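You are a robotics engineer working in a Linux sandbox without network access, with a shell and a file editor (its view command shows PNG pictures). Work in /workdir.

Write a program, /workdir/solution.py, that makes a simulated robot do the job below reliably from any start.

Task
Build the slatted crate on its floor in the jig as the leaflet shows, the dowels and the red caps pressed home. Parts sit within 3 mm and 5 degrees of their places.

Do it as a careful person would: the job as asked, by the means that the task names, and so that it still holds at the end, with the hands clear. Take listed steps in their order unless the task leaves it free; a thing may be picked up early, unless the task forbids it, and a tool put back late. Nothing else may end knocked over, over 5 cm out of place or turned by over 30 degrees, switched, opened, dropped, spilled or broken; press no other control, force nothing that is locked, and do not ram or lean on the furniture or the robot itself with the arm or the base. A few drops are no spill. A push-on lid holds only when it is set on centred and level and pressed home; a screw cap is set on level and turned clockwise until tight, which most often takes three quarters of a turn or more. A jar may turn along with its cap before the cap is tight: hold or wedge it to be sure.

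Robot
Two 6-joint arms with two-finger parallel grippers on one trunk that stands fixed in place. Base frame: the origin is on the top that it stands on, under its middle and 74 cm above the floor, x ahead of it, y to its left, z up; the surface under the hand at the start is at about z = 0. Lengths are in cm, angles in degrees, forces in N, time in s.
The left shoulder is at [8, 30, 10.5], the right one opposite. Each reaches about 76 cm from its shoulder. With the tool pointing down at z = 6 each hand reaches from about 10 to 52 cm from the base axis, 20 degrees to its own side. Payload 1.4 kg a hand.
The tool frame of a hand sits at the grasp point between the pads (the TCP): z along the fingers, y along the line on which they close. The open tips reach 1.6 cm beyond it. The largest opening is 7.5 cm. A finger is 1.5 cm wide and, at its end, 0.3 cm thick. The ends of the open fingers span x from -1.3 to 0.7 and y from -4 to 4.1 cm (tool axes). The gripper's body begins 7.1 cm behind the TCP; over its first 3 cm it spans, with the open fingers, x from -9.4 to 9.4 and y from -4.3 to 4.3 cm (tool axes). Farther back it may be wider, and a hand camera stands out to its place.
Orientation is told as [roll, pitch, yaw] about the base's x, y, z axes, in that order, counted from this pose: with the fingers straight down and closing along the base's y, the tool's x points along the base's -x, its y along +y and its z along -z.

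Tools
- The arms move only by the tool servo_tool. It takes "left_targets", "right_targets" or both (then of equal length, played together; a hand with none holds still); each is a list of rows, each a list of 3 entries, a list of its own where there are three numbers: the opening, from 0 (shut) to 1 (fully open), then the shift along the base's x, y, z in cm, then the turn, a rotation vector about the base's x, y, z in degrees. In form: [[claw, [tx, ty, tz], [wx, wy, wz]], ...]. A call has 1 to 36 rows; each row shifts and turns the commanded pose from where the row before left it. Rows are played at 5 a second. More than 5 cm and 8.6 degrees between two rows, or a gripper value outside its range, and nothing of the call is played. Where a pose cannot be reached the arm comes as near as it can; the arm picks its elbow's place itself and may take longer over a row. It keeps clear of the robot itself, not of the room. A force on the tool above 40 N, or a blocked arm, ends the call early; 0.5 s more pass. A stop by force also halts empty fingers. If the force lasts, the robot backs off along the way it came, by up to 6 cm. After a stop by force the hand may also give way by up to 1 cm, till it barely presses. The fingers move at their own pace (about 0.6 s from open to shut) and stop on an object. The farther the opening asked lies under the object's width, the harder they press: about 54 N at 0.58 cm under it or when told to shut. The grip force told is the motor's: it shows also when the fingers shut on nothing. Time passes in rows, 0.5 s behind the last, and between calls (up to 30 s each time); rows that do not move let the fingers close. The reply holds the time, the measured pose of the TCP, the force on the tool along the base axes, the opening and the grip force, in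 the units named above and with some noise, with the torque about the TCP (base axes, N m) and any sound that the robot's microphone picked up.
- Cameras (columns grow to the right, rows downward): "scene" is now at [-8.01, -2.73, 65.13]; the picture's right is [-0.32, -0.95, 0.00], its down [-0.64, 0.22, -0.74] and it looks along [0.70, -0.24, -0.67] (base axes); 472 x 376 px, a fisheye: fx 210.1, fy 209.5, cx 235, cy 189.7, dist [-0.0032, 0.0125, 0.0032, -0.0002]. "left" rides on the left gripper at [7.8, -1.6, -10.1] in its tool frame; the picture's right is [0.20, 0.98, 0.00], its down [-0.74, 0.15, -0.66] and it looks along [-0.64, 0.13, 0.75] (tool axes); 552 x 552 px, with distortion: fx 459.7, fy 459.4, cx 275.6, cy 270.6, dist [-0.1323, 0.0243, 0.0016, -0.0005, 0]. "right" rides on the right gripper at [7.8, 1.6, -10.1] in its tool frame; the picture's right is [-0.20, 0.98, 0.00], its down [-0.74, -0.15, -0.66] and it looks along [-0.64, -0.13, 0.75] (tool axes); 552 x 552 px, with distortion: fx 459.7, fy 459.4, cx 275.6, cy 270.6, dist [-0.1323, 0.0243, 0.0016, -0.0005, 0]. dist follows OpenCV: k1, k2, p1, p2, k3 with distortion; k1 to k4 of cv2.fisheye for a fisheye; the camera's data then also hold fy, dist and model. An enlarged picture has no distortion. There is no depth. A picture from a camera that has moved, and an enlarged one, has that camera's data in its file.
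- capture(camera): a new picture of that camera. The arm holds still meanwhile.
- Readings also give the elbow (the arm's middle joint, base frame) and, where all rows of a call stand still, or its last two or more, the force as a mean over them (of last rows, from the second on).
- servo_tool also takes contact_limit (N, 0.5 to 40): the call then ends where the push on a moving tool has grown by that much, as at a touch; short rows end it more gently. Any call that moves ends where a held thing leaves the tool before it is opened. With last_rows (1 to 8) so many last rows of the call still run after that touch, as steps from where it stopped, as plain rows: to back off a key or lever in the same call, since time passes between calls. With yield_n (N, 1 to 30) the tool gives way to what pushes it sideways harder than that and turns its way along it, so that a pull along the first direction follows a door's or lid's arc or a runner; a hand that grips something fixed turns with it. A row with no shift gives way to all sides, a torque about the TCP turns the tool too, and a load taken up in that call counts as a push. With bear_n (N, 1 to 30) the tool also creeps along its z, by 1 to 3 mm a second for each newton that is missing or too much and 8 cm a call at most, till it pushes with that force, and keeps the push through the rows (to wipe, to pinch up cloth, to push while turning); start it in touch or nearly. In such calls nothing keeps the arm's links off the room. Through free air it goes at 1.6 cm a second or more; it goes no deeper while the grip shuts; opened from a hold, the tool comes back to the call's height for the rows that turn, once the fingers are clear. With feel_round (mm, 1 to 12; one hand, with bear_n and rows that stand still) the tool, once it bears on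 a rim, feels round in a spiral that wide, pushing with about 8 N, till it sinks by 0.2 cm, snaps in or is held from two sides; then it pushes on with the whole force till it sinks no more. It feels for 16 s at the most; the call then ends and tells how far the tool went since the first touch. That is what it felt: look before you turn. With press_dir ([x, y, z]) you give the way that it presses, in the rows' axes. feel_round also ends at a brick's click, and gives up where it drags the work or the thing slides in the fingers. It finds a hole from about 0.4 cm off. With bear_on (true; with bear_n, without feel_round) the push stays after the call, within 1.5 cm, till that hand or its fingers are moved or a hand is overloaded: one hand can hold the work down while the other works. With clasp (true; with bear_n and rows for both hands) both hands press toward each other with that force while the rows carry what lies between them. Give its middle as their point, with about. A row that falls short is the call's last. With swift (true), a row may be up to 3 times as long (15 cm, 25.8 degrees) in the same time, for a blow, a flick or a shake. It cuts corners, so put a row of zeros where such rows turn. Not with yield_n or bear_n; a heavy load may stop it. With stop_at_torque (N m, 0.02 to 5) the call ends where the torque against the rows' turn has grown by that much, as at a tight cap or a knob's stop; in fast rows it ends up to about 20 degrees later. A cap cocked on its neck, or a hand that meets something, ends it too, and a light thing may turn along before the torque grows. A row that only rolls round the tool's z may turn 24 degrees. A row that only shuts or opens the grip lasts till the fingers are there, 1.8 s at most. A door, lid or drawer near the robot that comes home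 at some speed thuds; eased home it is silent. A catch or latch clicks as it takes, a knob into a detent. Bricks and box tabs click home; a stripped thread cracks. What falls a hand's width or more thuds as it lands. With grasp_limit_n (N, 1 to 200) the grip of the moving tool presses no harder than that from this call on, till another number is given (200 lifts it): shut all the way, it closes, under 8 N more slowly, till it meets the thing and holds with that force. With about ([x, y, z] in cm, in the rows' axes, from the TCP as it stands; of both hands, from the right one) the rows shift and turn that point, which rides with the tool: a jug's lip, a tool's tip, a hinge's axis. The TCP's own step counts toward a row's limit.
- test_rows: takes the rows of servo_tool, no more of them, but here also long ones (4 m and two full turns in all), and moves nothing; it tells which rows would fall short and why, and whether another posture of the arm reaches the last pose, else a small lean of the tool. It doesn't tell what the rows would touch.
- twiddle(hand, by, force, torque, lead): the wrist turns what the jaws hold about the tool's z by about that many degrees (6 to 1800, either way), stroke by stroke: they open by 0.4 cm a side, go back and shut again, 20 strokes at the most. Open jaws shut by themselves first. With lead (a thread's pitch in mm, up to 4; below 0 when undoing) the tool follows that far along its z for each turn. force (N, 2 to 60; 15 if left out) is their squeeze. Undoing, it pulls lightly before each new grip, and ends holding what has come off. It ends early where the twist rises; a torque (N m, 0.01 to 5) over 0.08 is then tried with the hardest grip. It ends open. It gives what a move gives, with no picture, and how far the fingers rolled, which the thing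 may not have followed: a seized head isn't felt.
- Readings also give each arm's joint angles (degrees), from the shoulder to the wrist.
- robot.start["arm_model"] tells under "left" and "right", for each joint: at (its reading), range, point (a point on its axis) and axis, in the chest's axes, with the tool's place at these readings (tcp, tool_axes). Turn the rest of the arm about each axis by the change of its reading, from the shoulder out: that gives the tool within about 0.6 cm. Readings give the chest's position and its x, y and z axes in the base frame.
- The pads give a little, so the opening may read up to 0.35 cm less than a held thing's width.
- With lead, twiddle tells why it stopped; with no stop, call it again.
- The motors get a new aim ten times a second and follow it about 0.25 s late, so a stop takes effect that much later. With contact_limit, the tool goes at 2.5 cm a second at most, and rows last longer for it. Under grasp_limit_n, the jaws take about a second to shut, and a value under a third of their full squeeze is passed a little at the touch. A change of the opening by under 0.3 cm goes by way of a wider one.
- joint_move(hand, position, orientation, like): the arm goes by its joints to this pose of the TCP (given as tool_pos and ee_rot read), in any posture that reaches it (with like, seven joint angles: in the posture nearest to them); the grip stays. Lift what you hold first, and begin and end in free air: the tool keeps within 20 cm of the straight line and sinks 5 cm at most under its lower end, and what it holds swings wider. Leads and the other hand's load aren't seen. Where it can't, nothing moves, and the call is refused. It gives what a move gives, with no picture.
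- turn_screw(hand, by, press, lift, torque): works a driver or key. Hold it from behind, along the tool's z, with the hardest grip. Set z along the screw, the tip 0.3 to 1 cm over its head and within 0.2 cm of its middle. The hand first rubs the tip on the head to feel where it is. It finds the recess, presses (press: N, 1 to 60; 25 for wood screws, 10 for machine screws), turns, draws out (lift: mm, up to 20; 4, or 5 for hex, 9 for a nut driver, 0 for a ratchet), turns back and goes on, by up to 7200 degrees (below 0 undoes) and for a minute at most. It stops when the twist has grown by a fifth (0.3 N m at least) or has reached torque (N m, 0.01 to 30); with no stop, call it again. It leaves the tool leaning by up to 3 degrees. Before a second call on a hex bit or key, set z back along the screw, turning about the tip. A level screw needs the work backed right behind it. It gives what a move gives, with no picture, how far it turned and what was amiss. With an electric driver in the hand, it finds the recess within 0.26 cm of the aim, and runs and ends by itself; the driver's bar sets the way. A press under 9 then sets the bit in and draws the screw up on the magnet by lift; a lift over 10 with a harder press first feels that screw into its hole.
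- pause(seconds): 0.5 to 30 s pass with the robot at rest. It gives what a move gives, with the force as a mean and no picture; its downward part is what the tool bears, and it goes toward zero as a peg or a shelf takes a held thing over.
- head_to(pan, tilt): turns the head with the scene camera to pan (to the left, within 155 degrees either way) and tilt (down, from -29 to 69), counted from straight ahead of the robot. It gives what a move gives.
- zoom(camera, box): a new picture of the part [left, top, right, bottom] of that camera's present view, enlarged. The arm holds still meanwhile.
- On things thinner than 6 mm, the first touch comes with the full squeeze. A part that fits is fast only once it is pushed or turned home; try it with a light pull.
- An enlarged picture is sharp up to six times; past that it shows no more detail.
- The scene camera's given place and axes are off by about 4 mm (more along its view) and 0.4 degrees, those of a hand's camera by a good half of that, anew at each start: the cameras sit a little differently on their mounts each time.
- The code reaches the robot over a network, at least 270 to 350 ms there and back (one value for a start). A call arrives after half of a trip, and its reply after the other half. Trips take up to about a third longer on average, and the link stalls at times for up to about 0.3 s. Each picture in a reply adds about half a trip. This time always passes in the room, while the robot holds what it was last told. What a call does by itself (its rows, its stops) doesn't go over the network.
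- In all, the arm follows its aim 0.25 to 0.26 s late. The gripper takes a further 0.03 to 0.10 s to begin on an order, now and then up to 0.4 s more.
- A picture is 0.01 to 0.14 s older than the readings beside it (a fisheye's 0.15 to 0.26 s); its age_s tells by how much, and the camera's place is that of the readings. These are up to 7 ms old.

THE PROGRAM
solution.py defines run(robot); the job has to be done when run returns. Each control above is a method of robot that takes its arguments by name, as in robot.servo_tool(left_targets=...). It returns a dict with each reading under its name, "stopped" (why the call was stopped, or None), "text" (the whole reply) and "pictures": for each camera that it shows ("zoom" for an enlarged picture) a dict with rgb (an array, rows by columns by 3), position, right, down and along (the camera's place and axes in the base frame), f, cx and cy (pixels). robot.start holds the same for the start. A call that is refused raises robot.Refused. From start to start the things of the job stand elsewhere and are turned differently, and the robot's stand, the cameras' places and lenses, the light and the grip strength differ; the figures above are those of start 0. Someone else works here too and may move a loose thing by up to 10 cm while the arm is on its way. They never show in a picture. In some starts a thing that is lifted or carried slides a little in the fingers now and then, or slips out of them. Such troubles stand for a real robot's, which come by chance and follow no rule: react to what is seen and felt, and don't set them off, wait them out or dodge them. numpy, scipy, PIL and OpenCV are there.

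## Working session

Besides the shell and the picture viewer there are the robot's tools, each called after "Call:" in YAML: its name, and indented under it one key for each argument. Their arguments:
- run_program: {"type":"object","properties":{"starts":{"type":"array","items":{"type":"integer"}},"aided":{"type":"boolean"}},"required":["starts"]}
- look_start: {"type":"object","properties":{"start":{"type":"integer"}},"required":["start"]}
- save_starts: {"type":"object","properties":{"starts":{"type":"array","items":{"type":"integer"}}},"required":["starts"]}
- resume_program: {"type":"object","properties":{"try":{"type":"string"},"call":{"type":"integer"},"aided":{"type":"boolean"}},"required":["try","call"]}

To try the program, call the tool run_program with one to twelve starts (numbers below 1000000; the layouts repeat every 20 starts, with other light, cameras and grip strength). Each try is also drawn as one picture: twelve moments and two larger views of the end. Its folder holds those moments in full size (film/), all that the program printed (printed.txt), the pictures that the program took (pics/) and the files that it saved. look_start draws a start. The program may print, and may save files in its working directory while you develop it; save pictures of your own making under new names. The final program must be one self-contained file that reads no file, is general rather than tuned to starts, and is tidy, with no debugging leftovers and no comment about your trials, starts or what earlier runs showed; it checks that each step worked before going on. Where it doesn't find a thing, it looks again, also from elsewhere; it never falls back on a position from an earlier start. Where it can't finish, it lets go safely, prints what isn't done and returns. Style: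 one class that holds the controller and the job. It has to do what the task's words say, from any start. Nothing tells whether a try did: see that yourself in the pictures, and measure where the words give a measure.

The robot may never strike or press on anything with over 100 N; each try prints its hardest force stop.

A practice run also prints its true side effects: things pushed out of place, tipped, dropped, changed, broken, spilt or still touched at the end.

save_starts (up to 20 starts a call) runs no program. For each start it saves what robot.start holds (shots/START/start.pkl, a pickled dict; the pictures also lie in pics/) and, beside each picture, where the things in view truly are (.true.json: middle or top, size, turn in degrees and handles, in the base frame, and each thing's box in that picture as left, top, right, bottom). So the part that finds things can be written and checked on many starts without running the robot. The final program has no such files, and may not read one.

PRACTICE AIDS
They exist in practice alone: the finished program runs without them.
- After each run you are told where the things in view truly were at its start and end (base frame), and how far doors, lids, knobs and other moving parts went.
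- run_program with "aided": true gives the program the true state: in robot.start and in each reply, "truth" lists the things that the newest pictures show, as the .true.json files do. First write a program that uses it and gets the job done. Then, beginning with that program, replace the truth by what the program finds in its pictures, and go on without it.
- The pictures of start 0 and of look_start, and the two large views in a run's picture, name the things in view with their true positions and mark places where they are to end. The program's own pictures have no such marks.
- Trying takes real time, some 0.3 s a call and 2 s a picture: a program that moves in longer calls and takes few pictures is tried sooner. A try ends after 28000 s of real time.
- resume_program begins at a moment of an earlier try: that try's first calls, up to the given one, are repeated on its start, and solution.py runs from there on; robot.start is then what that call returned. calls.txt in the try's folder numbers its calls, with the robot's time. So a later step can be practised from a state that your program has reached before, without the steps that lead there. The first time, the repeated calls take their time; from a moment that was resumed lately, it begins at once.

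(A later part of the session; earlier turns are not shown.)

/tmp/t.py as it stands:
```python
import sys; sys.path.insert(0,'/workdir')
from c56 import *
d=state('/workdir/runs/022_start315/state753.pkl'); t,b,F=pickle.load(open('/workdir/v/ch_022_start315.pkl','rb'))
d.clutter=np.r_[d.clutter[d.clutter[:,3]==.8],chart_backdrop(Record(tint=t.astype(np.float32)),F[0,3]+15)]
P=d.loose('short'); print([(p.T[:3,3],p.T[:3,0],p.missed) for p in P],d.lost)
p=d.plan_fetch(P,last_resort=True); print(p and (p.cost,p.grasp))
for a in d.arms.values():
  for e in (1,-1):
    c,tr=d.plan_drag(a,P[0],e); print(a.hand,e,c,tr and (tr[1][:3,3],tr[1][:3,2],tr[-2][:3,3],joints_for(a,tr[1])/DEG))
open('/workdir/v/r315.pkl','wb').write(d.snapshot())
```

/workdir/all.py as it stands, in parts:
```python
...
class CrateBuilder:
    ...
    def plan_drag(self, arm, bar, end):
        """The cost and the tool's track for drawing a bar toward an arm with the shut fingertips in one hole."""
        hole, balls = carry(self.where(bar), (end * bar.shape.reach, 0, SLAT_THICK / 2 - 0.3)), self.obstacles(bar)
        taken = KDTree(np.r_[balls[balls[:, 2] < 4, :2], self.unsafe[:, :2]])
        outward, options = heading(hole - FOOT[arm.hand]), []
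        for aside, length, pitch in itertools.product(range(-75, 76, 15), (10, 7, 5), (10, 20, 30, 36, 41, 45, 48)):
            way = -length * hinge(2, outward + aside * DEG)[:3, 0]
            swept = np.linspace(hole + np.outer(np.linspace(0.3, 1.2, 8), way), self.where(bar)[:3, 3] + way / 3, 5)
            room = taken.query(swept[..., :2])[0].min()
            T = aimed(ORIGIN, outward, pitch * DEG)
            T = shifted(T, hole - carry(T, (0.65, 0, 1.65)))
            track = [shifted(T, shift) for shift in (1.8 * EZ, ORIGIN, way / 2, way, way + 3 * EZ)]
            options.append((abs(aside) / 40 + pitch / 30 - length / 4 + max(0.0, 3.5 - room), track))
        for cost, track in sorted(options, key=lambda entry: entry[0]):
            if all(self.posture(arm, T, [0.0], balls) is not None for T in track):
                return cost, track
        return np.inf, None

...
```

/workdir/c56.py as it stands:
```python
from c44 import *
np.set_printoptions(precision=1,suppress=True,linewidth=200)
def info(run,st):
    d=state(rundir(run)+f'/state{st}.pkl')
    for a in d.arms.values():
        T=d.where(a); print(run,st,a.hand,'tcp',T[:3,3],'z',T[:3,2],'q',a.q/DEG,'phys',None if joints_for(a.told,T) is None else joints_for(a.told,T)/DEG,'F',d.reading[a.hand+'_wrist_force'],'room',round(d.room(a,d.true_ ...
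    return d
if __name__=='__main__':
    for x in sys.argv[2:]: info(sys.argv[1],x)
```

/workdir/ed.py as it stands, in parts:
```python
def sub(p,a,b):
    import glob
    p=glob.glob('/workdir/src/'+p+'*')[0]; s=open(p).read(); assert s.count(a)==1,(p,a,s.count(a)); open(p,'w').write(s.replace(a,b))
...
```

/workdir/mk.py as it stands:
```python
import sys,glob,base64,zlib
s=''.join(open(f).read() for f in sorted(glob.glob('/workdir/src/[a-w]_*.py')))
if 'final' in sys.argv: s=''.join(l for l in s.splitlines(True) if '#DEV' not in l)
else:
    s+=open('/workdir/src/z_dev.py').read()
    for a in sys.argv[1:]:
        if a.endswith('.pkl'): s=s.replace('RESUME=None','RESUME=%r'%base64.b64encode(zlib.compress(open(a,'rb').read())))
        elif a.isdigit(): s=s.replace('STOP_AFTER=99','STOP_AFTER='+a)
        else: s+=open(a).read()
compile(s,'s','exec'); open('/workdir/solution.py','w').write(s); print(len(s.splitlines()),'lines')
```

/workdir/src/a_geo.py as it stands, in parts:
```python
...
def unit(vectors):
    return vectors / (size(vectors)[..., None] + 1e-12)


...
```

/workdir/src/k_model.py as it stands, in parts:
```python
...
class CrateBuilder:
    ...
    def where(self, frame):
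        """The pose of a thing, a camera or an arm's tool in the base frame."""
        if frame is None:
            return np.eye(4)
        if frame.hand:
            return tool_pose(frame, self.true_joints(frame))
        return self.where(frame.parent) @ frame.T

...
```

```bash
cd /workdir; cat src/n_handle*
```

```text
    # ------------------------------------------------------------ picking up and putting down
    # A goal lists the tracks that would do for a part, each with its cost. A track is a list of the part's poses.

    def way_out(self, arm, T, moves, gap, balls):
        """The first of these moves (inward, up, tilt) that takes the tool clear from a pose; the pose it ends in."""
        inward = unit((FOOT[arm.hand] - T[:3, 3]) * [1, 1, 0])
        for margin, (back, up, tilt) in itertools.product((1.1, 0.3), moves):
            end = pose(turn(np.cross(EZ, inward) * tilt * DEG) @ T[:3, :3], T[:3, 3] + back * inward + up * EZ)
            if self.posture(arm, end, [gap], balls, margin) is not None and all(
                    self.posture(arm, U, [gap], balls, 0.15) is not None for U in straight(T, end, 1.2)[:-1]):
                return end
        return None

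    def plan_pick(self, arm, thing, hold, scene, limit):
        """The cheapest way, under a limit, for an arm to get this hold on a thing where it lies; or None."""
        shape, lying, options = thing.shape, self.where(thing), []
        for cost, T in grasps(shape, lying, hold, scene.leans):
            q = self.posture(arm, T, [], None)
            if q is not None:
                options.append((cost + strain(arm, q) / 2 + self.dislike(arm, q), T, q))
        width = width_in(shape, hold)
        racked = shape.name == "dowel" and not is_fallen(shape, lying)
        lifts = [(0, RACK_TOP + 0.8 - lying[2, 3], 0)] if racked else APPROACHES
        for cost, T, q in sorted(options, key=lambda entry: entry[0]):
            if cost >= limit or self.room(arm, q, width, scene.others) < 0.25:
                continue
            skew, roll = np.abs(T[:3, 1] @ lying[:3, :3])[::2] * bool(shape.reach)
            for gap in [7.0] if skew > 0.1 else [3.6] if 0.07 < roll < 0.5 else max(width, 2.4) + np.array([2, 1.2]):
                if self.room(arm, q, gap, scene.all) >= 0.25:
                    above = self.way_out(arm, T, APPROACHES, gap, scene.all)
                    lift = None if above is None else self.way_out(arm, T, lifts, width, scene.others)
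                    if lift is not None and all(self.allows(arm, U, gap, scene.spare) for U in (T, above, lift)):
                        return Record(cost=cost, arm=arm, thing=thing, gap=gap, above=above, lift=lift, grasp=T)
        return None

    def dislike(self, arm, q):
        """The cost of a posture that is like those in which the arm has had a setback."""
        return sum(2.0 for other in arm.shunned if size(q - other) < 14 * DEG)

    def plan_place(self, arm, shape, hold, goal, balls, margin=1.0):
        """The goal's best track for an arm with this hold, with its cost; or None."""
        options, width = [], width_in(shape, hold)
        for cost, track in goal:
            postures = list(itertools.takewhile(lambda q: q is not None and joint_room(arm, q) > 3 * DEG * margin,
                                                (joints_for(arm, T @ hold) for T in track)))
            if len(postures) == len(track):
                cramp = max(0.0, 8 - elbow_room((track @ hold)[:, :3, 3] * [1, 1, 0]).min()) / 2
                options.append((cost + cramp + max(strain(arm, q) + self.dislike(arm, q) for q in postures),
                                track, postures))
        for cost, track, postures in sorted(options, key=lambda entry: entry[0]):
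            if all(self.room(arm, q, width + extra, balls) > 0.3 * margin for q in postures for extra in (0, 1)):
                return cost, track
        return None

    def plan_fetch(self, things, goal=None, last_resort=False):
        """The cheapest pick of one of these things; with a goal, one whose hold also serves there."""
        best, least = None, np.inf
        leans, spare = (ALL_LEANS, 0.0) if last_resort else (SLIGHT_LEANS if goal else STEEP_LEANS, 0.7)
        for thing in things:
            scene = Record(all=self.obstacles(), others=self.obstacles(thing), leans=leans, spare=spare)
            for (cost, hold), arm in itertools.product(holds(thing.shape, self.where(thing)), self.arms.values()):
                if size(self.where(thing)[:3, 3] - FOOT[arm.hand]) > 76 or cost >= least:
                    continue
                place = self.plan_place(arm, thing.shape, hold, goal, scene.others) if goal else (0.0,)
                if place is not None and cost + place[0] < least:
                    pick = self.plan_pick(arm, thing, hold, scene, least - cost - place[0])
                    if pick is not None:
                        pick.cost += cost + place[0]
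                        best, least = pick, pick.cost
        return best

    def loosen_lying(self, thing, shift, angle):
        """Admits that a thing may have leant over where it is stuck in, or slid on what it lies on."""
        R = self.where(thing)[:3, :3]
        propped = np.abs(R[2]).max() < math.cos(2 * DEG)
        if thing.parent is not None:
            self.loosen(thing, (shift / 5, shift / 5, 0), (angle, angle, 0))
        else:
            self.loosen(thing, shift * (EX + EY + propped * EZ), angle * (EZ + propped * (EX + EY)), axes=R.T)

    def check_lying(self, arm, thing, planned, *others):
        """Sees that a thing is still about where a pick was planned; returns the change of its pose."""
        view = self.hand_view(arm)
        self.study(view, thing, *others)
        self.loosen_lying(thing, 0.15, DEG)
        seen = self.sight(view, thing, 0.35)
        if not seen:
            self.loosen_lying(thing, 0.6, 3 * DEG)
            seen = self.sight(view, thing, 0.4) or self.sight(self.scene_view(planned[:3, 3], 15), thing, 0.4)
        if not seen and not thing.fitted:
            thing.missed = LOST
            raise RuntimeError(f"the {thing.shape.label} isn't where it was")
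        if size((self.where(thing) - planned)[:3, 3]) > 1.0 or size((self.where(thing) - planned)[:3, 0]) > 0.1:
            raise RuntimeError(f"the {thing.shape.label} has moved")
        return self.where(thing) @ inverse(planned)

    def pick(self, plan, lift=True):
        """Looks at the thing on the way down, grips it, lifts it, and sees how it lies in the fingers."""
        arm, thing = plan.arm, plan.thing
        planned = self.where(thing)
        self.attempt = arm, joints_for(arm, plan.grasp)
        self.make_way(arm, [joints_for(arm, T) for T in (plan.above, plan.grasp, plan.lift)])
        if not all(self.allows(arm, T, plan.gap) for T in (plan.grasp, plan.above, plan.lift)):
            raise RuntimeError("the robot's own body is in the way")
        self.travel(arm, joints_for(arm, plan.above), plan.gap)
        change = self.check_lying(arm, thing, planned)
        self.glide(arm, change @ straight(plan.grasp, plan.above, 0.5)[5])
        change = self.check_lying(arm, thing, planned, *self.things)
        self.glide(arm, change @ plan.grasp)
        self.settle(arm, EZ, carry(change @ plan.grasp, EZ), 0.07 if thing.parent else 0.12)
        self.grip(arm, thing)
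        if lift:
            self.glide(arm, change @ plan.lift, 0.8)
            self.check_load(arm)
        return arm

    def grip(self, arm, thing):
        """Shuts the fingers on a thing, which centres it between the pads and squares it, but for a bar's roll."""
        shape = thing.shape
        arm.width = width_in(shape, inverse(self.where(thing)) @ self.where(arm))
        self.set_fingers(arm, 0.0)
        if abs(arm.gap + 0.12 - arm.width) > 0.3:
            self.set_fingers(arm, 0.0)
        if abs(arm.gap + 0.12 - arm.width) > 0.3:
            thing.missed = LOST
            raise RuntimeError(f"the fingers didn't close on the {shape.label}")
        tool = self.where(arm)
        T = inverse(tool) @ self.where(thing)
        across = unit(EY - T[:3, 2] * T[1, 2])
        if shape.reach or abs(T[1, 2]) > 0.7:
            across = max((*T[:3, 1:3].T, *-T[:3, 1:3].T), key=lambda axis: axis[1])
        axis = np.cross(across, EY)
        pivot = EZ + across * ((carry(T, middle_of(shape)) - EZ) @ across)
        swing = unit(axis) * math.asin(size(axis))
        roll = swing @ T[:3, 0] if shape.reach else 0.0
        R = turn(swing - 0.6 * roll * T[:3, 0])
        self.attach(thing, arm, tool @ pose(R, pivot * [1, 0, 1] - R @ pivot) @ T, 0.03 + abs(roll) / 3, 0.7 * DEG)
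        self.loosen(thing, 0, 0.35 * roll * EX)
        arm.load, arm.doubts, thing.missed = thing, 2 * (abs(roll) > 9 * DEG), 0
        self.loosen_load(arm, 0.12, 1.5 * DEG)

    def loosen_load(self, arm, shift, angle, skew=0.07):
        """A held thing can slide along the pads and turn about the line between them; askew, it turns any way."""
        T = arm.load.T
        skew += 4 * min(abs(T[1, 2]), size(T[1, :2]))
        self.loosen(arm.load, (shift, 0.003, shift), (angle * skew, angle, angle * skew),
                    axes=T[:3, :3].T, pivot=carry(inverse(T), 0.7 * EZ))

    def check_load(self, arm):
        """Makes sure that the hand still has its load and finds its pose in the fingers; returns the picture."""
        thing = arm.load
        if arm.gap < arm.width - 0.5:
            raise RuntimeError(f"the {thing.shape.label} slipped out of the fingers")
        view = self.hand_view(arm)
        self.loosen_load(arm, 0.03, 0.4 * DEG)
        if self.sight(view, thing, 0.33) is False:
            self.find_in_hand(arm, self.outside_views(arm) + [view])
        return view

    def outside_views(self, arm):
        """Pictures of a hand's load and what is under it, by the other hand if it is out and by the scene camera."""
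        other, point, work = self.arms[OTHER[arm.hand]], self.where(arm.load)[:3, 3], self.on_floor(5 * EZ)
        views = [] if self.is_parked(other) else [self.hand_view(other)]
        return views + [self.scene_view(point + (work - point) / max(3, size(work - point) / 5), 15)]

    def find_in_hand(self, arm, views):
        """Finds by these pictures how a load lies that may have slid or turned far in the fingers."""
        thing, worths = arm.load, {}

        def worth(angle):
            if angle is not None:
                thing.T = hinge(1, angle * DEG, EZ) @ shifted(thing.T, -EZ)
                self.loosen(thing, 0.06, (0.3 + 4 * EX * bool(thing.shape.reach)) * DEG, anew=True)
                self.loosen_load(arm, 0.5, 3 * DEG, 0.5)
            fits = [self.sight(view, thing, 0.33) for view in views]
            return sum((fit.hits - 0.33).sum() for fit in fits if fit)

        for angle in (None, *range(-54, 55, 6)):
            with self.supposing():
                worths[angle] = worth(angle) * (1.2 if angle is None else 1 - abs(angle) / 300)
        self.say("  in hand", {angle: round(value) for angle, value in worths.items() if value > 1})  #DEV
        if worth(max(worths, key=worths.get)) < 4:
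            raise RuntimeError(f"the {thing.shape.label} lies askew in the fingers")

    def carry_to(self, arm, track):
        """Takes the load to the start of a track, with the other arm out of the way of all of it."""
        postures = [joints_for(arm, T @ inverse(arm.load.T)) for T in track]
        self.attempt = arm, postures[0]
        self.make_way(arm, postures)
        self.travel(arm, postures[0])

    def release(self, arm, parent, T, shift, angle):
        """Opens the fingers a little; the thing is then expected at the pose T."""
        thing, arm.load = arm.load, None
        self.attach(thing, parent, T, shift, angle)
        self.set_fingers(arm, arm.width + 1.0)

    def withdraw(self, arm):
        """Opens the fingers as far as there is room and takes the hand straight out from the work."""
        balls, q, T = self.obstacles(), self.true_joints(arm), self.where(arm)
        gap = max((arm.opening, 3.8, 4.6), key=lambda gap: round(self.room(arm, q, gap, balls), 1) + gap / 100)
        if gap > arm.opening + 0.3:
            self.set_fingers(arm, gap)
        out = self.way_out(arm, T, APPROACHES, arm.opening, balls)
        if out is None:
            out = tool_pose(arm, q + DETOURS[0])
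        self.make_way(arm, [joints_for(arm, out)])
        self.glide(arm, out, 1.2, learn=0)

    def fetch(self, kind, goal):
        """Gets a part of this kind in hand, held so that it can go to the goal, by way of the table if need be."""
        for _ in range(5):
            arm = next((arm for arm in self.arms.values() if arm.load), None)
            if arm is None:
                parts = self.loose(kind)
                parts = [part for part in parts if self.is_in_the_way(part)] or parts
                plan = self.plan_fetch(parts, goal) or self.plan_fetch(parts)
                plan = plan or self.plan_fetch(parts, last_resort=True)
                if plan is None:
                    self.drag_nearer(parts)
                    raise RuntimeError(f"no {SHAPES[kind].label} was within reach")
                arm = self.pick(plan)
            wanted, hold = arm.load.shape.name == kind, inverse(arm.load.T)
            if wanted and arm.doubts < 2 and self.plan_place(arm, SHAPES[kind], hold, goal, self.obstacles(), 0.4):
                return arm
            self.set_down(arm, goal if wanted else None)
        raise RuntimeError(f"no hold on the {SHAPES[kind].label} serves")

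    def bare_spots(self, shape):
        """Places and headings on the bare table at which a part can lie with room round it."""
        balls, half = self.obstacles(), np.ptp(shape.hull, axis=0).max() / 2 - 1.2
        taken = KDTree(np.r_[balls[balls[:, 2] < 8, :2], self.unsafe[:, :2]])
        line, spots, found = np.outer(np.linspace(-half, half, 9), EX), lattice((9, -66, 0), (54, 66, 0), 3.0), []
        spots = spots[np.minimum(*(size(spots - foot) for foot in FOOT.values())) > 19]
        for yaw in np.arange(0, 180, 22.5 if half > 1 else 180) * DEG:
            room = taken.query((spots[:, None] + carry(hinge(2, yaw), line))[..., :2])[0].min(1)
            found += [(max(0.0, 5.5 - r), hinge(2, yaw, p)) for p, r in zip(spots, room) if r > 3.4]
        return found

    def plan_set_down(self, arm, goal):
        """A pose in which to let go of the load, and the one it will lie in, fit to be picked for the goal."""
        thing, shape, balls = arm.load, arm.load.shape, self.obstacles()
        taker = self.nearest_arms(goal[0][1][-1][:3, 3])[0] if goal else arm
        held, best, tried = thing.T, None, 0
        tipped = letting_go(shape, inverse(held))

        def rank(entry):
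            mine, theirs = (entry[1][:3, 3] - FOOT[one.hand] for one in (arm, taker))
            radial = abs(unit(theirs) @ entry[1][:3, 0])
            return 3 * entry[0] + abs(size(theirs) - 34) + abs(size(mine) - 36) / 2 - 6 * radial

        for _, spot in sorted(self.bare_spots(shape), key=rank):
            poses = [T @ tipped for T in alike(SHAPES["cap" if shape.name == "cap" else "long"], spot)]
            place = self.plan_place(arm, shape, inverse(held), [(0.0, descent(T, 4.5, 0.3)) for T in poses], balls)
            if place is None:
                continue
            T = shifted(place[1][-1], -0.3 * EZ)
            middle = carry(T, middle_of(shape)) * [1, 1, 0]
            lying = T if is_fallen(shape, tipped) else upright(T, middle - shape.hull[:, 2].min() * EZ)
            thing.parent, thing.T, arm.load = None, lying, None
            try:
                plan = goal and self.plan_fetch([thing], goal)
            finally:
                thing.parent, thing.T, arm.load = arm, held, thing
            cost, tried = plan.cost if plan else 99, tried + 1
            best = (cost, T, lying) if best is None or cost < best[0] else best
            if goal is None or best[0] < 2 + tried / 3 or tried > 30:
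                break
        if best is None:
            raise RuntimeError(f"there is no room to put the {shape.label} down")
        return best[1:]

    def set_down(self, arm, goal=None):
        """Lays the load on the table. One that is held sideways is tipped so that it falls upright."""
        thing = arm.load
        spot, lying = self.plan_set_down(arm, goal)
        self.carry_to(arm, descent(spot, 4.5, 0.3))
        self.study(self.check_load(arm), thing)
        self.glide(arm, shifted(spot, 0.08 * EZ) @ inverse(thing.T), 0.8, learn=0)
        self.release(arm, None, lying, 0.01, 0.002)
        self.loosen_lying(thing, 0.3, 2 * DEG)
        T = self.where(arm)
        if abs(T[2, 1]) > 0.4 or spot[2, 2] < 0.99:
            self.glide(arm, shifted(T, -(arm.width + 2) * T[:3, 2]), 0.5, learn=0)
            self.loosen_lying(thing, 1.0, 8 * DEG)
        self.withdraw(arm)
        self.study(self.hand_view(arm))

    def set_down_loads(self):
        for arm in self.arms.values():
            if arm.load:
                self.set_down(arm)

    def strokes(self, shape, cap):
        """The goal of a slat that is to push a cap away from an arm's foot, to where there is room to grip it."""
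        start, balls, goal = self.where(cap)[:3, 3] * [1, 1, 0], self.obstacles(cap), []
        balls = balls[size(balls[:, :3] - start) < 45]
        taken = KDTree(np.r_[balls[balls[:, 2] < 8, :2], self.unsafe[:, :2]])
        balls = balls[(off_plates(balls[:, :3]) > 0) | (balls[:, 2] > 2)]
        for way in circle(24):
            path = start + np.outer(np.arange(1, 18), way)
            room = taken.query(path[:, :2])[0]
            passable = np.logical_and.accumulate(room > min(2.2, taken.query(start[:2])[0] - 0.05))
            costs = np.arange(len(path)) / 8 + (5 - room).clip(0) + (3.5 - elbow_room(path)).clip(0)
            costs[~passable | (room < 2.7) | (elbow_room(path) < 0.4)] = np.inf
            for side, tilt in itertools.product((1, -1), (5, 10, 15, 22, 30)) if costs.min() < np.inf else ():
                track = stroke(shape, start, path[costs.argmin()], side, tilt * DEG)
                gap = min(clearance(placed(shape.solid, T), balls) for T in track[:2] + straight(track[1], track[-2]))
                if gap > 0.6:
                    cost = costs.min() + (tilt / 18) ** 2 + 2 * max(0.0, 1.5 - gap)
                    goal += [(cost, [T @ hinge(2, spin) for T in track]) for spin in (0, math.pi)]
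        return sorted(goal, key=lambda entry: entry[0])[:60]

    def plan_rake(self):
        """A cap that lies too close to an arm's foot, the strokes that free it, and the pick of a slat for them."""
        for cap, kind in itertools.product(self.loose("cap"), ("long", "green", "short")):
            if elbow_room(self.where(cap)[:3, 3] * [1, 1, 0]) < 0 and self.loose(kind):
                goal = self.strokes(SHAPES[kind], cap)
                plan = goal and self.plan_fetch(self.loose(kind), goal)
                if plan:
                    return cap, goal, plan
        return None

    def rake(self, cap, goal, plan):
        """Pushes a cap with the side of a slat, lays the slat down, and sees where the cap has got to."""
        arm = self.pick(plan)
        slat, start = arm.load, self.where(cap)
        place = self.plan_place(arm, slat.shape, inverse(slat.T), goal, self.obstacles(), 0.4)
        if place is None:
            raise RuntimeError(f"the {slat.shape.label} is held badly for pushing a cap")
        track = place[1]
        self.say("  rake", place[0], start[:3, 3], track[1][:3, 3], track[-2][:3, 3], track[1][:3, 0] * 10)  #DEV
        self.carry_to(arm, track)
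        self.loosen_load(arm, 0.1, DEG)
        self.study(self.check_load(arm), slat)
        self.study(self.scene_view(track[1][:3, 3], 18))
        cap.missed = LOST
        for T in (track[1], track[-2], track[-1]):
            self.glide(arm, T @ inverse(slat.T), 0.5)
        push = (track[-2] - track[1])[:3, 3]
        self.attach(cap, None, shifted(start, push - 0.9 * unit(push)), 0.01, 0.002)
        self.loosen_lying(cap, 0.8, 0.0)
        self.set_down(arm)
        if self.post(arm, cap.T[:3, 3] + lattice((-2, -2, 1), (2, 2, 1), 2), (18, 24, 32), (45, 60, 75)):
            self.study(self.hand_view(arm))

    def rake_out(self):
        """Gets the caps away from the arms' feet while there is a slat to do it with."""
        for _ in range(6):
            self.set_down_loads()
            self.find_lost(self.todo[-1])
            work = self.plan_rake()
            if work is None:
                return
            self.rake(*work)
```

```bash
cd /workdir; cat src/l_move*; cat ed.py; cat lg.sh
```

```text
    # ------------------------------------------------------------ moving the arms

    def ask(self, control, **arguments):
        try:
            reply = getattr(self.robot, control)(**arguments)
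        except self.robot.Refused as refusal:
            raise RuntimeError(f"{control} was refused: {refusal}") from None
        if "left_tool_pos" in reply:
            self.reading = reply
        self.snapped |= "snap" in reply["text"]
        return reply

    def read_arm(self, arm):
        q = joints_for(arm.told, self.told_pose(arm.hand))
        self.note_joints(arm, np.delete(self.reading[arm.hand + "_joint angles"], 2) * DEG if q is None else q)
        arm.gap = self.reading[arm.hand + "_finger_gap"]

    def play(self, arm, commands, back_off=True):
        """Sends commanded poses as rows. A call that is cut short is a setback; from a limit the arm backs off."""
        commands = [T for A, B in zip([arm.command] + commands, commands) for T in straight(A, B, 4.9, 8.4 * DEG)]
        for first in range(0, len(commands), 36):
            poses = [arm.command] + commands[first:first + 36]
            rows = [servo_row(arm.opening, A, B) for A, B in zip(poses, poses[1:])]
            reply = self.ask("servo_tool", **{arm.hand + "_targets": rows})
            self.read_arm(arm)
            arm.command = poses[-1]
            if reply["stopped"] or "approached as far" in reply["text"]:
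                arm.command = self.told_pose(arm.hand)
                if back_off and not reply["stopped"]:
                    reached = np.argmin([size((T - arm.command)[:3, 3]) for T in poses])
                    self.play(arm, poses[max(reached - 1, 0)::-1][:3], back_off=False)
                raise RuntimeError(f"the {arm.hand} arm stopped ({reply['stopped'] or 'out of reach'})")

    def allows(self, arm, T, gap, spare=0.0):
        """Whether the robot lets the tool take a pose, with this much to spare; near its own body it is asked."""
        links = body_poses(arm, joints_for(arm, T))
        solid = np.r_[placed(gripper(arm.hand, gap).solid, links[6]), arm_solid(links)[3:]]
        if min(clearance(solid, stand_balls()), clearance(solid[:-3], own_balls(links)[:-3])) > 4.5:
            return True
        inward = min(((foot - T[:3, 3]) * [1, 1, 0] for foot in FOOT.values()), key=size)
        q = joints_for(arm, shifted(T, spare * unit(inward) - 0.3 * EZ))
        if q is None:
            return False
        row = servo_row(gap, arm.command, tool_pose(arm.told, q - arm.offset))
        answer = self.ask("test_rows", **{arm.hand + "_targets": [row]})["text"]
        in_the_way = "the other arm" in answer and not self.is_parked(self.arms[OTHER[arm.hand]])
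        return in_the_way or "no clear posture" not in answer

    def set_fingers(self, arm, opening):
        arm.opening = min(opening, FULL_GAP)
        self.play(arm, [arm.command] * 2)

    def follow(self, arm, path, learn=0.3):
        """Goes through true joint angles, one set a row, and learns this share of what the tool misses at the end.

        A moving joint is led by its play and friction. One that rests is held in the middle of both.
        """
        last, sense, commands = self.true_joints(arm), np.zeros(6), []
        for q in path:
            going = np.abs(q - last) > LEAST_STEP
            sense, last = np.where(going, np.sign(q - last), sense), np.where(going, q, last)
            aim = within_stops(arm.told, q - self.error_map(arm, q, sense) @ self.state[arm.at], 0.7 * DEG)
            commands.append(tool_pose(arm.told, aim + FRICTION_LAG * sense))
        self.play(arm, commands + 2 * commands[-1:])
        self.moves.append((arm.hand, len(path), learn, self.n, sense, aim, aim + FRICTION_LAG * sense, arm.q))  #DEV
        links = link_poses(arm.told, arm.q)
        H = np.linalg.inv(twist_map(inverse(links[6])) @ joint_twists(arm, links))[sense != 0] * COMMAND_SPREAD
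        miss = H.T @ np.linalg.solve(H @ H.T + (0.03 * DEG) ** 2 * np.eye(len(H)), (arm.q - aim)[sense != 0])
        arm.command = arm.command @ small(learn * COMMAND_SPREAD * miss / max(1, size(miss) / 4))

    def glide(self, arm, T, pace=1.0, learn=0.3):
        """Moves the tool straight to a pose, by about this many cm a row, easing in at the end."""
        poses = straight(self.where(arm), T, pace, 3 * pace * DEG)
        if len(poses) > 1 and pace > 0.5:
            poses[-1:] = straight(poses[-2], T, pace / 2.5)
        path = [joints_for(arm, U) for U in poses]
        if any(q is None or joint_room(arm, q) < -2.5 * DEG for q in path):
            raise RuntimeError(f"the {arm.hand} arm can't get there")
        self.follow(arm, [eased(arm, q) for q in path], learn)

    def nudge(self, arm, point, target, learn=0.4):
        """Takes a point of the tool frame to a target close by. The soft wrist rests; the stiff joints do it."""
        q = self.true_joints(arm)
        rows = int(size(target - carry(self.where(arm), point)) / 0.3) + 1
        self.follow(arm, np.linspace(q, reaching(arm, q, point, target), rows + 1)[1:], learn)

    def settle(self, arm, point, target, tolerance=0.045):
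        for _ in range(5):
            if size((target - carry(self.where(arm), point)) * [1, 1, 0.4]) < tolerance:
                break
            self.nudge(arm, point, target)

    def travel(self, arm, goal, opening=None):
        """Goes to joint angles by a path that is clear of everything, if need be after parking the other arm."""
        opening = arm.opening if opening is None else opening
        self.make_way(arm, [goal])
        for margin, guesses in ((2.0, 15), (1.4, 30), (1.3, 60), (0.7, 100)):
            if guesses > 30 and goal is not PARKED:
                self.park(self.arms[OTHER[arm.hand]])
            stations = self.route(arm, goal, arm.gap if arm.load else max(arm.gap, opening), margin, guesses)
            if stations is not None:
                return self.go_along(arm, stations, opening)
        raise RuntimeError(f"there is no clear path for the {arm.hand} arm")

    def go_along(self, arm, stations, opening):
        """Goes from one set of joint angles to the next, slowly at the bends."""
        path = np.concatenate([*np.linspace(stations[:-1], stations[1:], 30, endpoint=False, axis=1), stations[-1:]])
        poses = np.array([tool_pose(arm, q) for q in path])
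        steps = np.array([as_step(inverse(A) @ B) for A, B in zip(poses, poses[1:])])
        rows = np.maximum(size(steps[:, :3]) / 3.8, size(steps[:, 3:]) / (6.5 * DEG)) * (1.25 if arm.load else 1)
        passed = np.r_[0, np.cumsum(rows)]
        from_bend = np.abs(passed[1:, None] - rows[:, None] / 2 - passed[::30]).min(1)
        clock = np.r_[0, np.cumsum(rows / np.clip(np.sqrt(from_bend / 2), 0.12, 1))]
        ticks = np.linspace(0, clock[-1], int(clock[-1]) + 2)[1:]
        arm.opening = opening
        self.follow(arm, np.array([np.interp(ticks, clock, angles) for angles in path.T]).T)

    def park(self, arm):
        if not self.is_parked(arm):
            self.travel(arm, PARKED)

    def is_parked(self, arm):
        return size(self.true_joints(arm) - PARKED) < 8 * DEG

    def make_way(self, arm, postures):
        """Parks the other arm if it would be close to this one in any of these postures."""
        other = self.arms[OTHER[arm.hand]]
        balls = arm_balls(other, body_poses(other, self.true_joints(other)))
        for q in postures:
            links = body_poses(arm, q)
            solid = [arm_solid(links), placed(gripper(arm.hand, FULL_GAP).solid, links[6])]
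            solid += [placed(arm.load.shape.solid, links[6] @ arm.load.T)] if arm.load else []
            if clearance(np.concatenate(solid), balls) < 3:
                self.park(other)
                break

    # ------------------------------------------------------------ room to move

    def obstacles(self, *without):
        """Balls on everything that stands on the table, but for these things and what the hands hold."""
        standing = [thing for thing in self.things
                    if not any(thing is other for other in (*without, *(arm.load for arm in self.arms.values())))]
        parts = [carry_balls(self.where(thing), thing.shape.balls) for thing in standing]
        return np.concatenate(parts + [self.furniture, self.clutter])

    def room(self, arm, q, gap, balls, load=None):
        """The least clearance of an arm and its load; parts far from the fingertips count as bigger."""
        links = body_poses(arm, q)
        tool, body = links[6], gripper(arm.hand, round(gap, 1))
        own = np.r_[own_balls(links), self.parked_balls[OTHER[arm.hand]]]
        offset = balls[:, :3] - carry(tool, (0, 0, -7))
        distance = np.sqrt(np.einsum("ij,ij->i", offset, offset)) - balls[:, 3]
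        solid = placed(np.r_[body.solid[:6], grown(body.solid[6:], 0.3)], tool)
        gaps = [carry(tool, body.tips)[:, 2].min() + 0.2, carry(tool, body.bulges)[:, 2].min() - 0.4,
                clearance(solid, np.r_[own, balls[distance < 15]]),
                clearance(arm_solid(links)[2:], balls[(balls[:, 2] > 7.5) & (distance < 45)]) - 0.6]
        if load is not None:
            gaps += [carry(tool @ load.T, load.shape.hull)[:, 2].min() + 0.5,
                     clearance(placed(load.shape.solid, tool @ load.T), np.r_[own, balls[distance < 26]])]
        return min(gaps)

    def posture(self, arm, T, gaps, balls, margin=0.3, load=None):
        """The joint angles for a tool pose, if it is in reach and clear with the fingers at each of these gaps."""
        q = joints_for(arm, T)
        if q is None or joint_room(arm, q) < 2.5 * DEG or any(self.room(arm, q, g, balls, load) < margin for g in gaps):
            return None
        return q

    def route(self, arm, goal, gap, margin, guesses):
        """Joint angles to pass through on the shortest clear way; near its ends less room will do."""
        other = self.arms[OTHER[arm.hand]]
        balls = arm_balls(other, body_poses(other, self.true_joints(other))) + [0, 0, 0, 1]
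        balls, start = np.r_[self.obstacles(), balls], self.true_joints(arm)
        ends = [(q, self.room(arm, q, gap, balls, arm.load) - 0.2) for q in (start, goal)]

        def spare_room(q):
            wanted = min([margin] + [room + 0.07 * size((q - end) * JOINT_REACH) for end, room in ends])
            return self.room(arm, q, gap, balls, arm.load) - wanted

        def clear(a, b):
            length, gone = size((b - a) * JOINT_REACH), 0.0
            while gone < length:
                spare = spare_room(a + (b - a) * gone / length)
                if spare < 0:
                    return False
                gone += 0.7 + 0.7 * min(spare, 3)
            return True

        mix = self.chance.uniform(-0.2, 1.2, (guesses, 1)).clip(0, 1)
        guessed = start + mix * (goal - start) + self.chance.normal((0, -12, -10, 5, 0, 0), 14, (guesses, 6)) * DEG
        between = within_stops(arm, np.r_[start + DETOURS, goal + DETOURS, guessed], 3 * DEG)
        nodes = np.array([start, goal] + [q for q in between if spare_room(q) > 0])
        lengths, checked = size((nodes[:, None] - nodes) * JOINT_REACH) + 8, set()
        while True:
            distance, onward = dijkstra(lengths, indices=1, return_predecessors=True)
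            if np.isinf(distance[0]):
                return None
            way = [0]
            while way[-1] != 1:
                way.append(onward[way[-1]])
            for a, b in zip(way, way[1:]):
                if (a, b) not in checked and not clear(nodes[a], nodes[b]):
                    lengths[a, b] = lengths[b, a] = 0
                    break
                checked.add((a, b))
            else:
                return nodes[way]

def sub(p,a,b):
    import glob
    p=glob.glob('/workdir/src/'+p+'*')[0]; s=open(p).read(); assert s.count(a)==1,(p,a,s.count(a)); open(p,'w').write(s.replace(a,b))
def put(p,name,text):
    """replace a function or method by name"""
    import glob,re
    p=glob.glob('/workdir/src/'+p+'*')[0]; L=open(p).read().split('\n')
    i=[k for k,l in enumerate(L) if re.match(r'(    )?def '+name+r'\(',l)]; assert len(i)==1,(name,i); i=i[0]
    ind=len(L[i])-len(L[i].lstrip()); j=i+1
    while j<len(L) and (not L[j].strip() or len(L[j])-len(L[j].lstrip())>ind): j+=1
    k=j
    while not L[k-1].strip(): k-=1
    L[i:(k if text else j)]=text.strip('\n').split('\n') if text else []
    open(p,'w').write('\n'.join(L))
# lg.sh RUN [from to] : log without views ; V=1 with views
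f=$(ls -d runs/*$1)/log.txt
awk -v a=${2:-0} -v b=${3:-99999} -v V=${V:-0} '/Traceback/{tb=1} tb{ if($1=="File") printf "%s ",$NF; else if(/^[A-Z]/) print; next} $1>=a && $1<=b && (V || $2!="v") && !(/stops so far/ && NF<12)' $f | sed 's/  */ /g; s/\[ /[/g' | cut -c1-${W:-200}
```

```bash
cd /workdir; python - <<'E'
from ed import *
sub('o_',"itertools.product(range(-75, 76, 15), (10, 7, 5), (10, 20, 30, 36, 41, 45, 48))","itertools.product(range(-45, 46, 15), (10, 7, 5), (10, 20, 30, 36, 41, 45, 48))")
sub('o_',"""            options.append((abs(aside) / 40 + pitch / 30 - length / 4 + max(0.0, 3.5 - room), track))
""","""            shoved = max(0.0, -end * unit(way) @ self.where(bar)[:3, 0])
            options.append((abs(aside) / 40 + pitch / 30 - length / 4 + 3 * shoved + max(0.0, 3.5 - room), track))
""")
E
sed -i 's/^open(.\/workdir\/v\/r315/d.__dict__.pop("checkpoint",None); &/' /tmp/t.py; python mk.py; python /tmp/t.py; sh lg.sh 022_start315 735 760 | grep -v "would fall" | tail -20
```

```text
2793 lines
[(array([ 69.6, -37. ,   0.7]), array([-0.1, -1. , -0. ]), 0)] []
None
left 1 inf None
left -1 inf None
right 1 2.7687104196165717 (array([ 68.5, -42.8,   2.8]), array([ 0.7, -0.1, -0.7]), array([ 58.5, -43.4,   2.8]), array([-11.1,  62. ,  46.6,  24.8,  90.4,   0.2]))
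right -1 2.7281668141071203 (array([ 69.3, -31. ,   2.9]), array([ 0.7, -0. , -0.7]), array([ 59.7, -28.2,   2.9]), array([-0.7, 64.8, 39.3, 32.3, 90. ,  0.2]))
744 home 0 [np.float64(0.77), np.float64(0.71), np.float64(0.85)] [-0.7 -0.1 -0. ] [-0.7 0.1 -0. ]
744 fit [('short', [1, 3], 4.8)] === t 1049.7 real 1581
744 pick right short [60.3 -35.3 0.8] cost 3.4 gap 3.6 at [-0.3 0.2 1.7] pitch/roll [14.7 12.2] q [-5. 62. 36. 67. 78. -77.]
747 SETBACK the short slat isn't where it was @ fit deliver fetch pick check_lying
747 fit [('short', [1, 3], 4.8)] === t 1056.8 real 1589
747 locate short [60.3 -35.3 0.8]
753 located short 82.26458052395242 [69.6 -37. 0.7] [-0.1 -1. -0. ] [-0. 0. 1.] 0.5152527091911513
753 SETBACK no short slat can be reached @ fit deliver fetch
753 fit [('short', [1, 3], 4.8)] === t 1084.1 real 1615
753 SETBACK no short slat can be reached @ fit deliver fetch
753 fit [('short', [1, 3], 4.8)] === t 1084.1 real 1615
753 SETBACK no short slat can be reached @ fit deliver fetch
753 fit [('short', [1, 3], 4.8)] === t 1084.1 real 1615
753 SETBACK no short slat can be reached @ fit deliver fetch
753 fit [('short', [1, 3], 4.8)] === t 1084.1 real 1616
753 SETBACK no short slat can be reached @ fit deliver fetch
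753 fit [('short', [1, 3], 4.8)] === t 1084.1 real 1616
753 SETBACK no short slat can be reached @ fit deliver fetch
753 fit [('short', [1, 3], 4.8)] === t 1084.1 real 1617
753 SETBACK no short slat can be reached @ fit deliver fetch
```

```bash
cd /workdir; python mk.py 8 v/r315.pkl
```

```text
2793 lines
```

Call:
resume_program:
  try: "022_start315"
  call: 753
  aided: true

```text
start 315: the program ran to its end; ended at 1085 s after 0 calls; force stops 0; side effects: none; picture: runs/025_start315/film.png
truly, at the start (base frame, cm): long drilled slat middle [11.7, 14.3, 0.8], turned 8.0 degrees; long drilled slat middle [38.1, 8.9, 0.8], turned -90.0 degrees; short drilled slat middle [25.3, -38.7, 0.8], turned 151.0 degrees; short drilled slat middle [56.8, -22.3, 0.8], turned 177.0 degrees; green slat middle [27.3, 12.1, 0.8], turned -87.0 degrees; green slat middle [43.0, 10.7, 0.8], turned -90.0 degrees; short drilled slat middle [5.2, -43.6, 0.8], turned 159.0 degrees; short drilled slat middle [60.4, -35.1, 0.8], turned 72.0 degrees; long drilled slat middle [48.9, 9.2, 0.8], turned -85.0 degrees; long drilled slat middle [33.8, 9.2, 0.8], turned -92.0 degrees; crate handle middle [58.6, -60.7, 2.3], turned -179.0 degrees; crate handle middle [40.6, -44.3, 2.3], turned -96.0 degrees; corner dowel middle [23.8, -61.0, 6.8], turned -90.0 degrees; corner dowel middle [28.8, -61.0, 6.8], turned -90.0 degrees; corner dowel middle [33.8, -61.0, 6.8], turned -90.0 degrees; dowel cap middle [17.2, -21.1, 1.1], turned 177.0 degrees
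truly, at the end (base frame, cm): long drilled slat middle [29.2, -20.1, 3.6], turned 90.0 degrees; long drilled slat middle [38.1, 8.9, 0.8], turned -90.0 degrees; short drilled slat middle [35.2, -10.0, 5.2], turned 180.0 degrees; short drilled slat middle [35.2, -30.0, 5.2], turned 180.0 degrees; green slat middle [41.2, -20.0, 6.8], turned -90.0 degrees; green slat middle [29.3, -20.0, 6.8], turned -90.0 degrees; short drilled slat middle [35.2, -10.0, 8.4], turned 180.0 degrees; short drilled slat middle [69.7, -36.8, 0.8], turned 86.0 degrees; long drilled slat middle [48.9, 9.2, 0.8], turned -85.0 degrees; long drilled slat middle [41.2, -20.0, 3.6], turned -90.0 degrees; crate handle middle [58.6, -60.7, 2.3], turned -179.0 degrees; crate handle middle [40.6, -44.3, 2.3], turned -96.0 degrees; corner dowel middle [29.2, -30.0, 7.4], turned -45.0 degrees; dowel cap middle [17.2, -21.1, 1.1], turned 177.0 degrees; dowel cap middle [20.1, -6.1, 1.1], turned -6.0 degrees; crate floor middle [35.3, -20.0, 1.7], turned -90.0 degrees
FAIL KeyboardInterrupt() calls 0 pics 0 real 0 cpu 1 left 9
```

```bash
cd /workdir; python mk.py 12 v/r315.pkl
```

```text
2793 lines
```

Call:
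resume_program:
  try: "022_start315"
  call: 753
  aided: true

```text
start 315: the program ran to its end; ended at 1249 s after 89 calls; force stops 0; side effects: none; picture: runs/026_start315/film.png
truly, at the start (base frame, cm): long drilled slat middle [11.7, 14.3, 0.8], turned 8.0 degrees; long drilled slat middle [38.1, 8.9, 0.8], turned -90.0 degrees; short drilled slat middle [25.3, -38.7, 0.8], turned 151.0 degrees; short drilled slat middle [56.8, -22.3, 0.8], turned 177.0 degrees; green slat middle [27.3, 12.1, 0.8], turned -87.0 degrees; green slat middle [43.0, 10.7, 0.8], turned -90.0 degrees; short drilled slat middle [5.2, -43.6, 0.8], turned 159.0 degrees; short drilled slat middle [60.4, -35.1, 0.8], turned 72.0 degrees; long drilled slat middle [48.9, 9.2, 0.8], turned -85.0 degrees; long drilled slat middle [33.8, 9.2, 0.8], turned -92.0 degrees; crate handle middle [58.6, -60.7, 2.3], turned -179.0 degrees; crate handle middle [40.6, -44.3, 2.3], turned -96.0 degrees; corner dowel middle [23.8, -61.0, 6.8], turned -90.0 degrees; corner dowel middle [28.8, -61.0, 6.8], turned -90.0 degrees; corner dowel middle [33.8, -61.0, 6.8], turned -90.0 degrees; dowel cap middle [17.2, -21.1, 1.1], turned 177.0 degrees
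truly, at the end (base frame, cm): long drilled slat middle [29.2, -20.1, 3.6], turned 90.0 degrees; long drilled slat middle [38.1, 8.9, 0.8], turned -90.0 degrees; short drilled slat middle [35.2, -10.0, 5.2], turned 180.0 degrees; short drilled slat middle [35.2, -30.0, 5.2], turned 180.0 degrees; green slat middle [41.2, -20.0, 6.8], turned -90.0 degrees; green slat middle [29.3, -20.0, 6.8], turned -90.0 degrees; short drilled slat middle [35.2, -10.0, 8.4], turned 180.0 degrees; short drilled slat middle [35.3, -30.0, 8.4], turned -180.0 degrees; long drilled slat middle [48.9, 9.2, 0.8], turned -85.0 degrees; long drilled slat middle [41.2, -20.0, 3.6], turned -90.0 degrees; crate handle middle [58.6, -60.7, 2.3], turned -179.0 degrees; crate handle middle [40.6, -44.3, 2.3], turned -96.0 degrees; corner dowel middle [41.2, -10.0, 7.4], turned 0.0 degrees; corner dowel middle [41.2, -30.0, 7.4], turned -30.0 degrees; corner dowel middle [29.2, -10.0, 7.4], turned 0.0 degrees; corner dowel middle [29.2, -30.0, 7.4], turned -45.0 degrees
FAIL KeyboardInterrupt() calls 89 pics 31 real 205 cpu 6 left 8
```

```bash
cd /workdir; sh lg.sh 026_start315 | grep -v "would fall" | head -60
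```

```text
0 fit [('short', [1, 3], 4.8)] === t 1084.1 real 0
0 drag right [69.3 -31. 2.9] [59.7 -28.2 2.9] [-0.7 64.8 39.3 32.3 90. 0.2]
6 SETBACK no short slat was within reach @ fit deliver fetch
7 fit [('short', [1, 3], 4.8)] === t 1103.7 real 18
7 locate short [69.7 -37. 0.7]
11 located short 86.29355444367529 [63.9 -33.7 0.8] [0.4 -0.9 0. ] [-0. -0. 1.] 0.5320309031323288
11 pick right short [63.9 -33.7 0.8] cost 4.7 gap 3.6 at [-0.4 -0.1 1.5] pitch/roll [-24.9 6.9] q [6. 66. 39. 61. 111. -112.]
19 set_down right
20 ! ['every row is in reach']
21 ! ['every row is in reach']
22 ! ['every row is in reach']
33 pick right short [8.9 5.9 0.8] cost 0.3 gap 4.4 at [-0.2 0. 1.2] pitch/roll [10. 0.] q [84. 23. 100. 50. 81. -50.]
52 insert right
58 settled [1.5 -0.1 0.5]
61 line_up [1.7 0. 0.1] [-0. -0.3 0.2]
66 settled [0.2 0. 0.7]
69 line_up [0.1 0. 0.3] [-0. -0.2 0.3]
70 feed [-0.7 0.1 0.5] [-0.1, -0.3, 0.8]
71 entered 3 [-1. 0. -4.4]
71 insert right
74 settled [-0.4 0.1 -0.1]
77 line_up [-0.1 0.3 -0.1] [0. 0.1 -0.1]
78 feed [-0.3 -0.6 0.8] [-0.1, 0.4, 1.1]
81 entered 1 [-0.5 -0.7 -4.3]
81 entered 3 [-0.2 -0.4 -10.3]
83 let down 0.5 [0.2 0.2 -0.3] [2.5, -0.4, 1.6]
89 home 0 [np.float64(0.71), np.float64(0.69), np.float64(0.85)] [0.4 0.1 0. ] [0.4 0.2 0. ]
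run build assemble persist g KeyboardInterrupt
```

```bash
cd /workdir; rm -rf src_027; cp -r src src_027; python mk.py; df -h . | tail -1
```

```text
2793 lines
/dev/vda        252G  7.2G   74G   9% /
```

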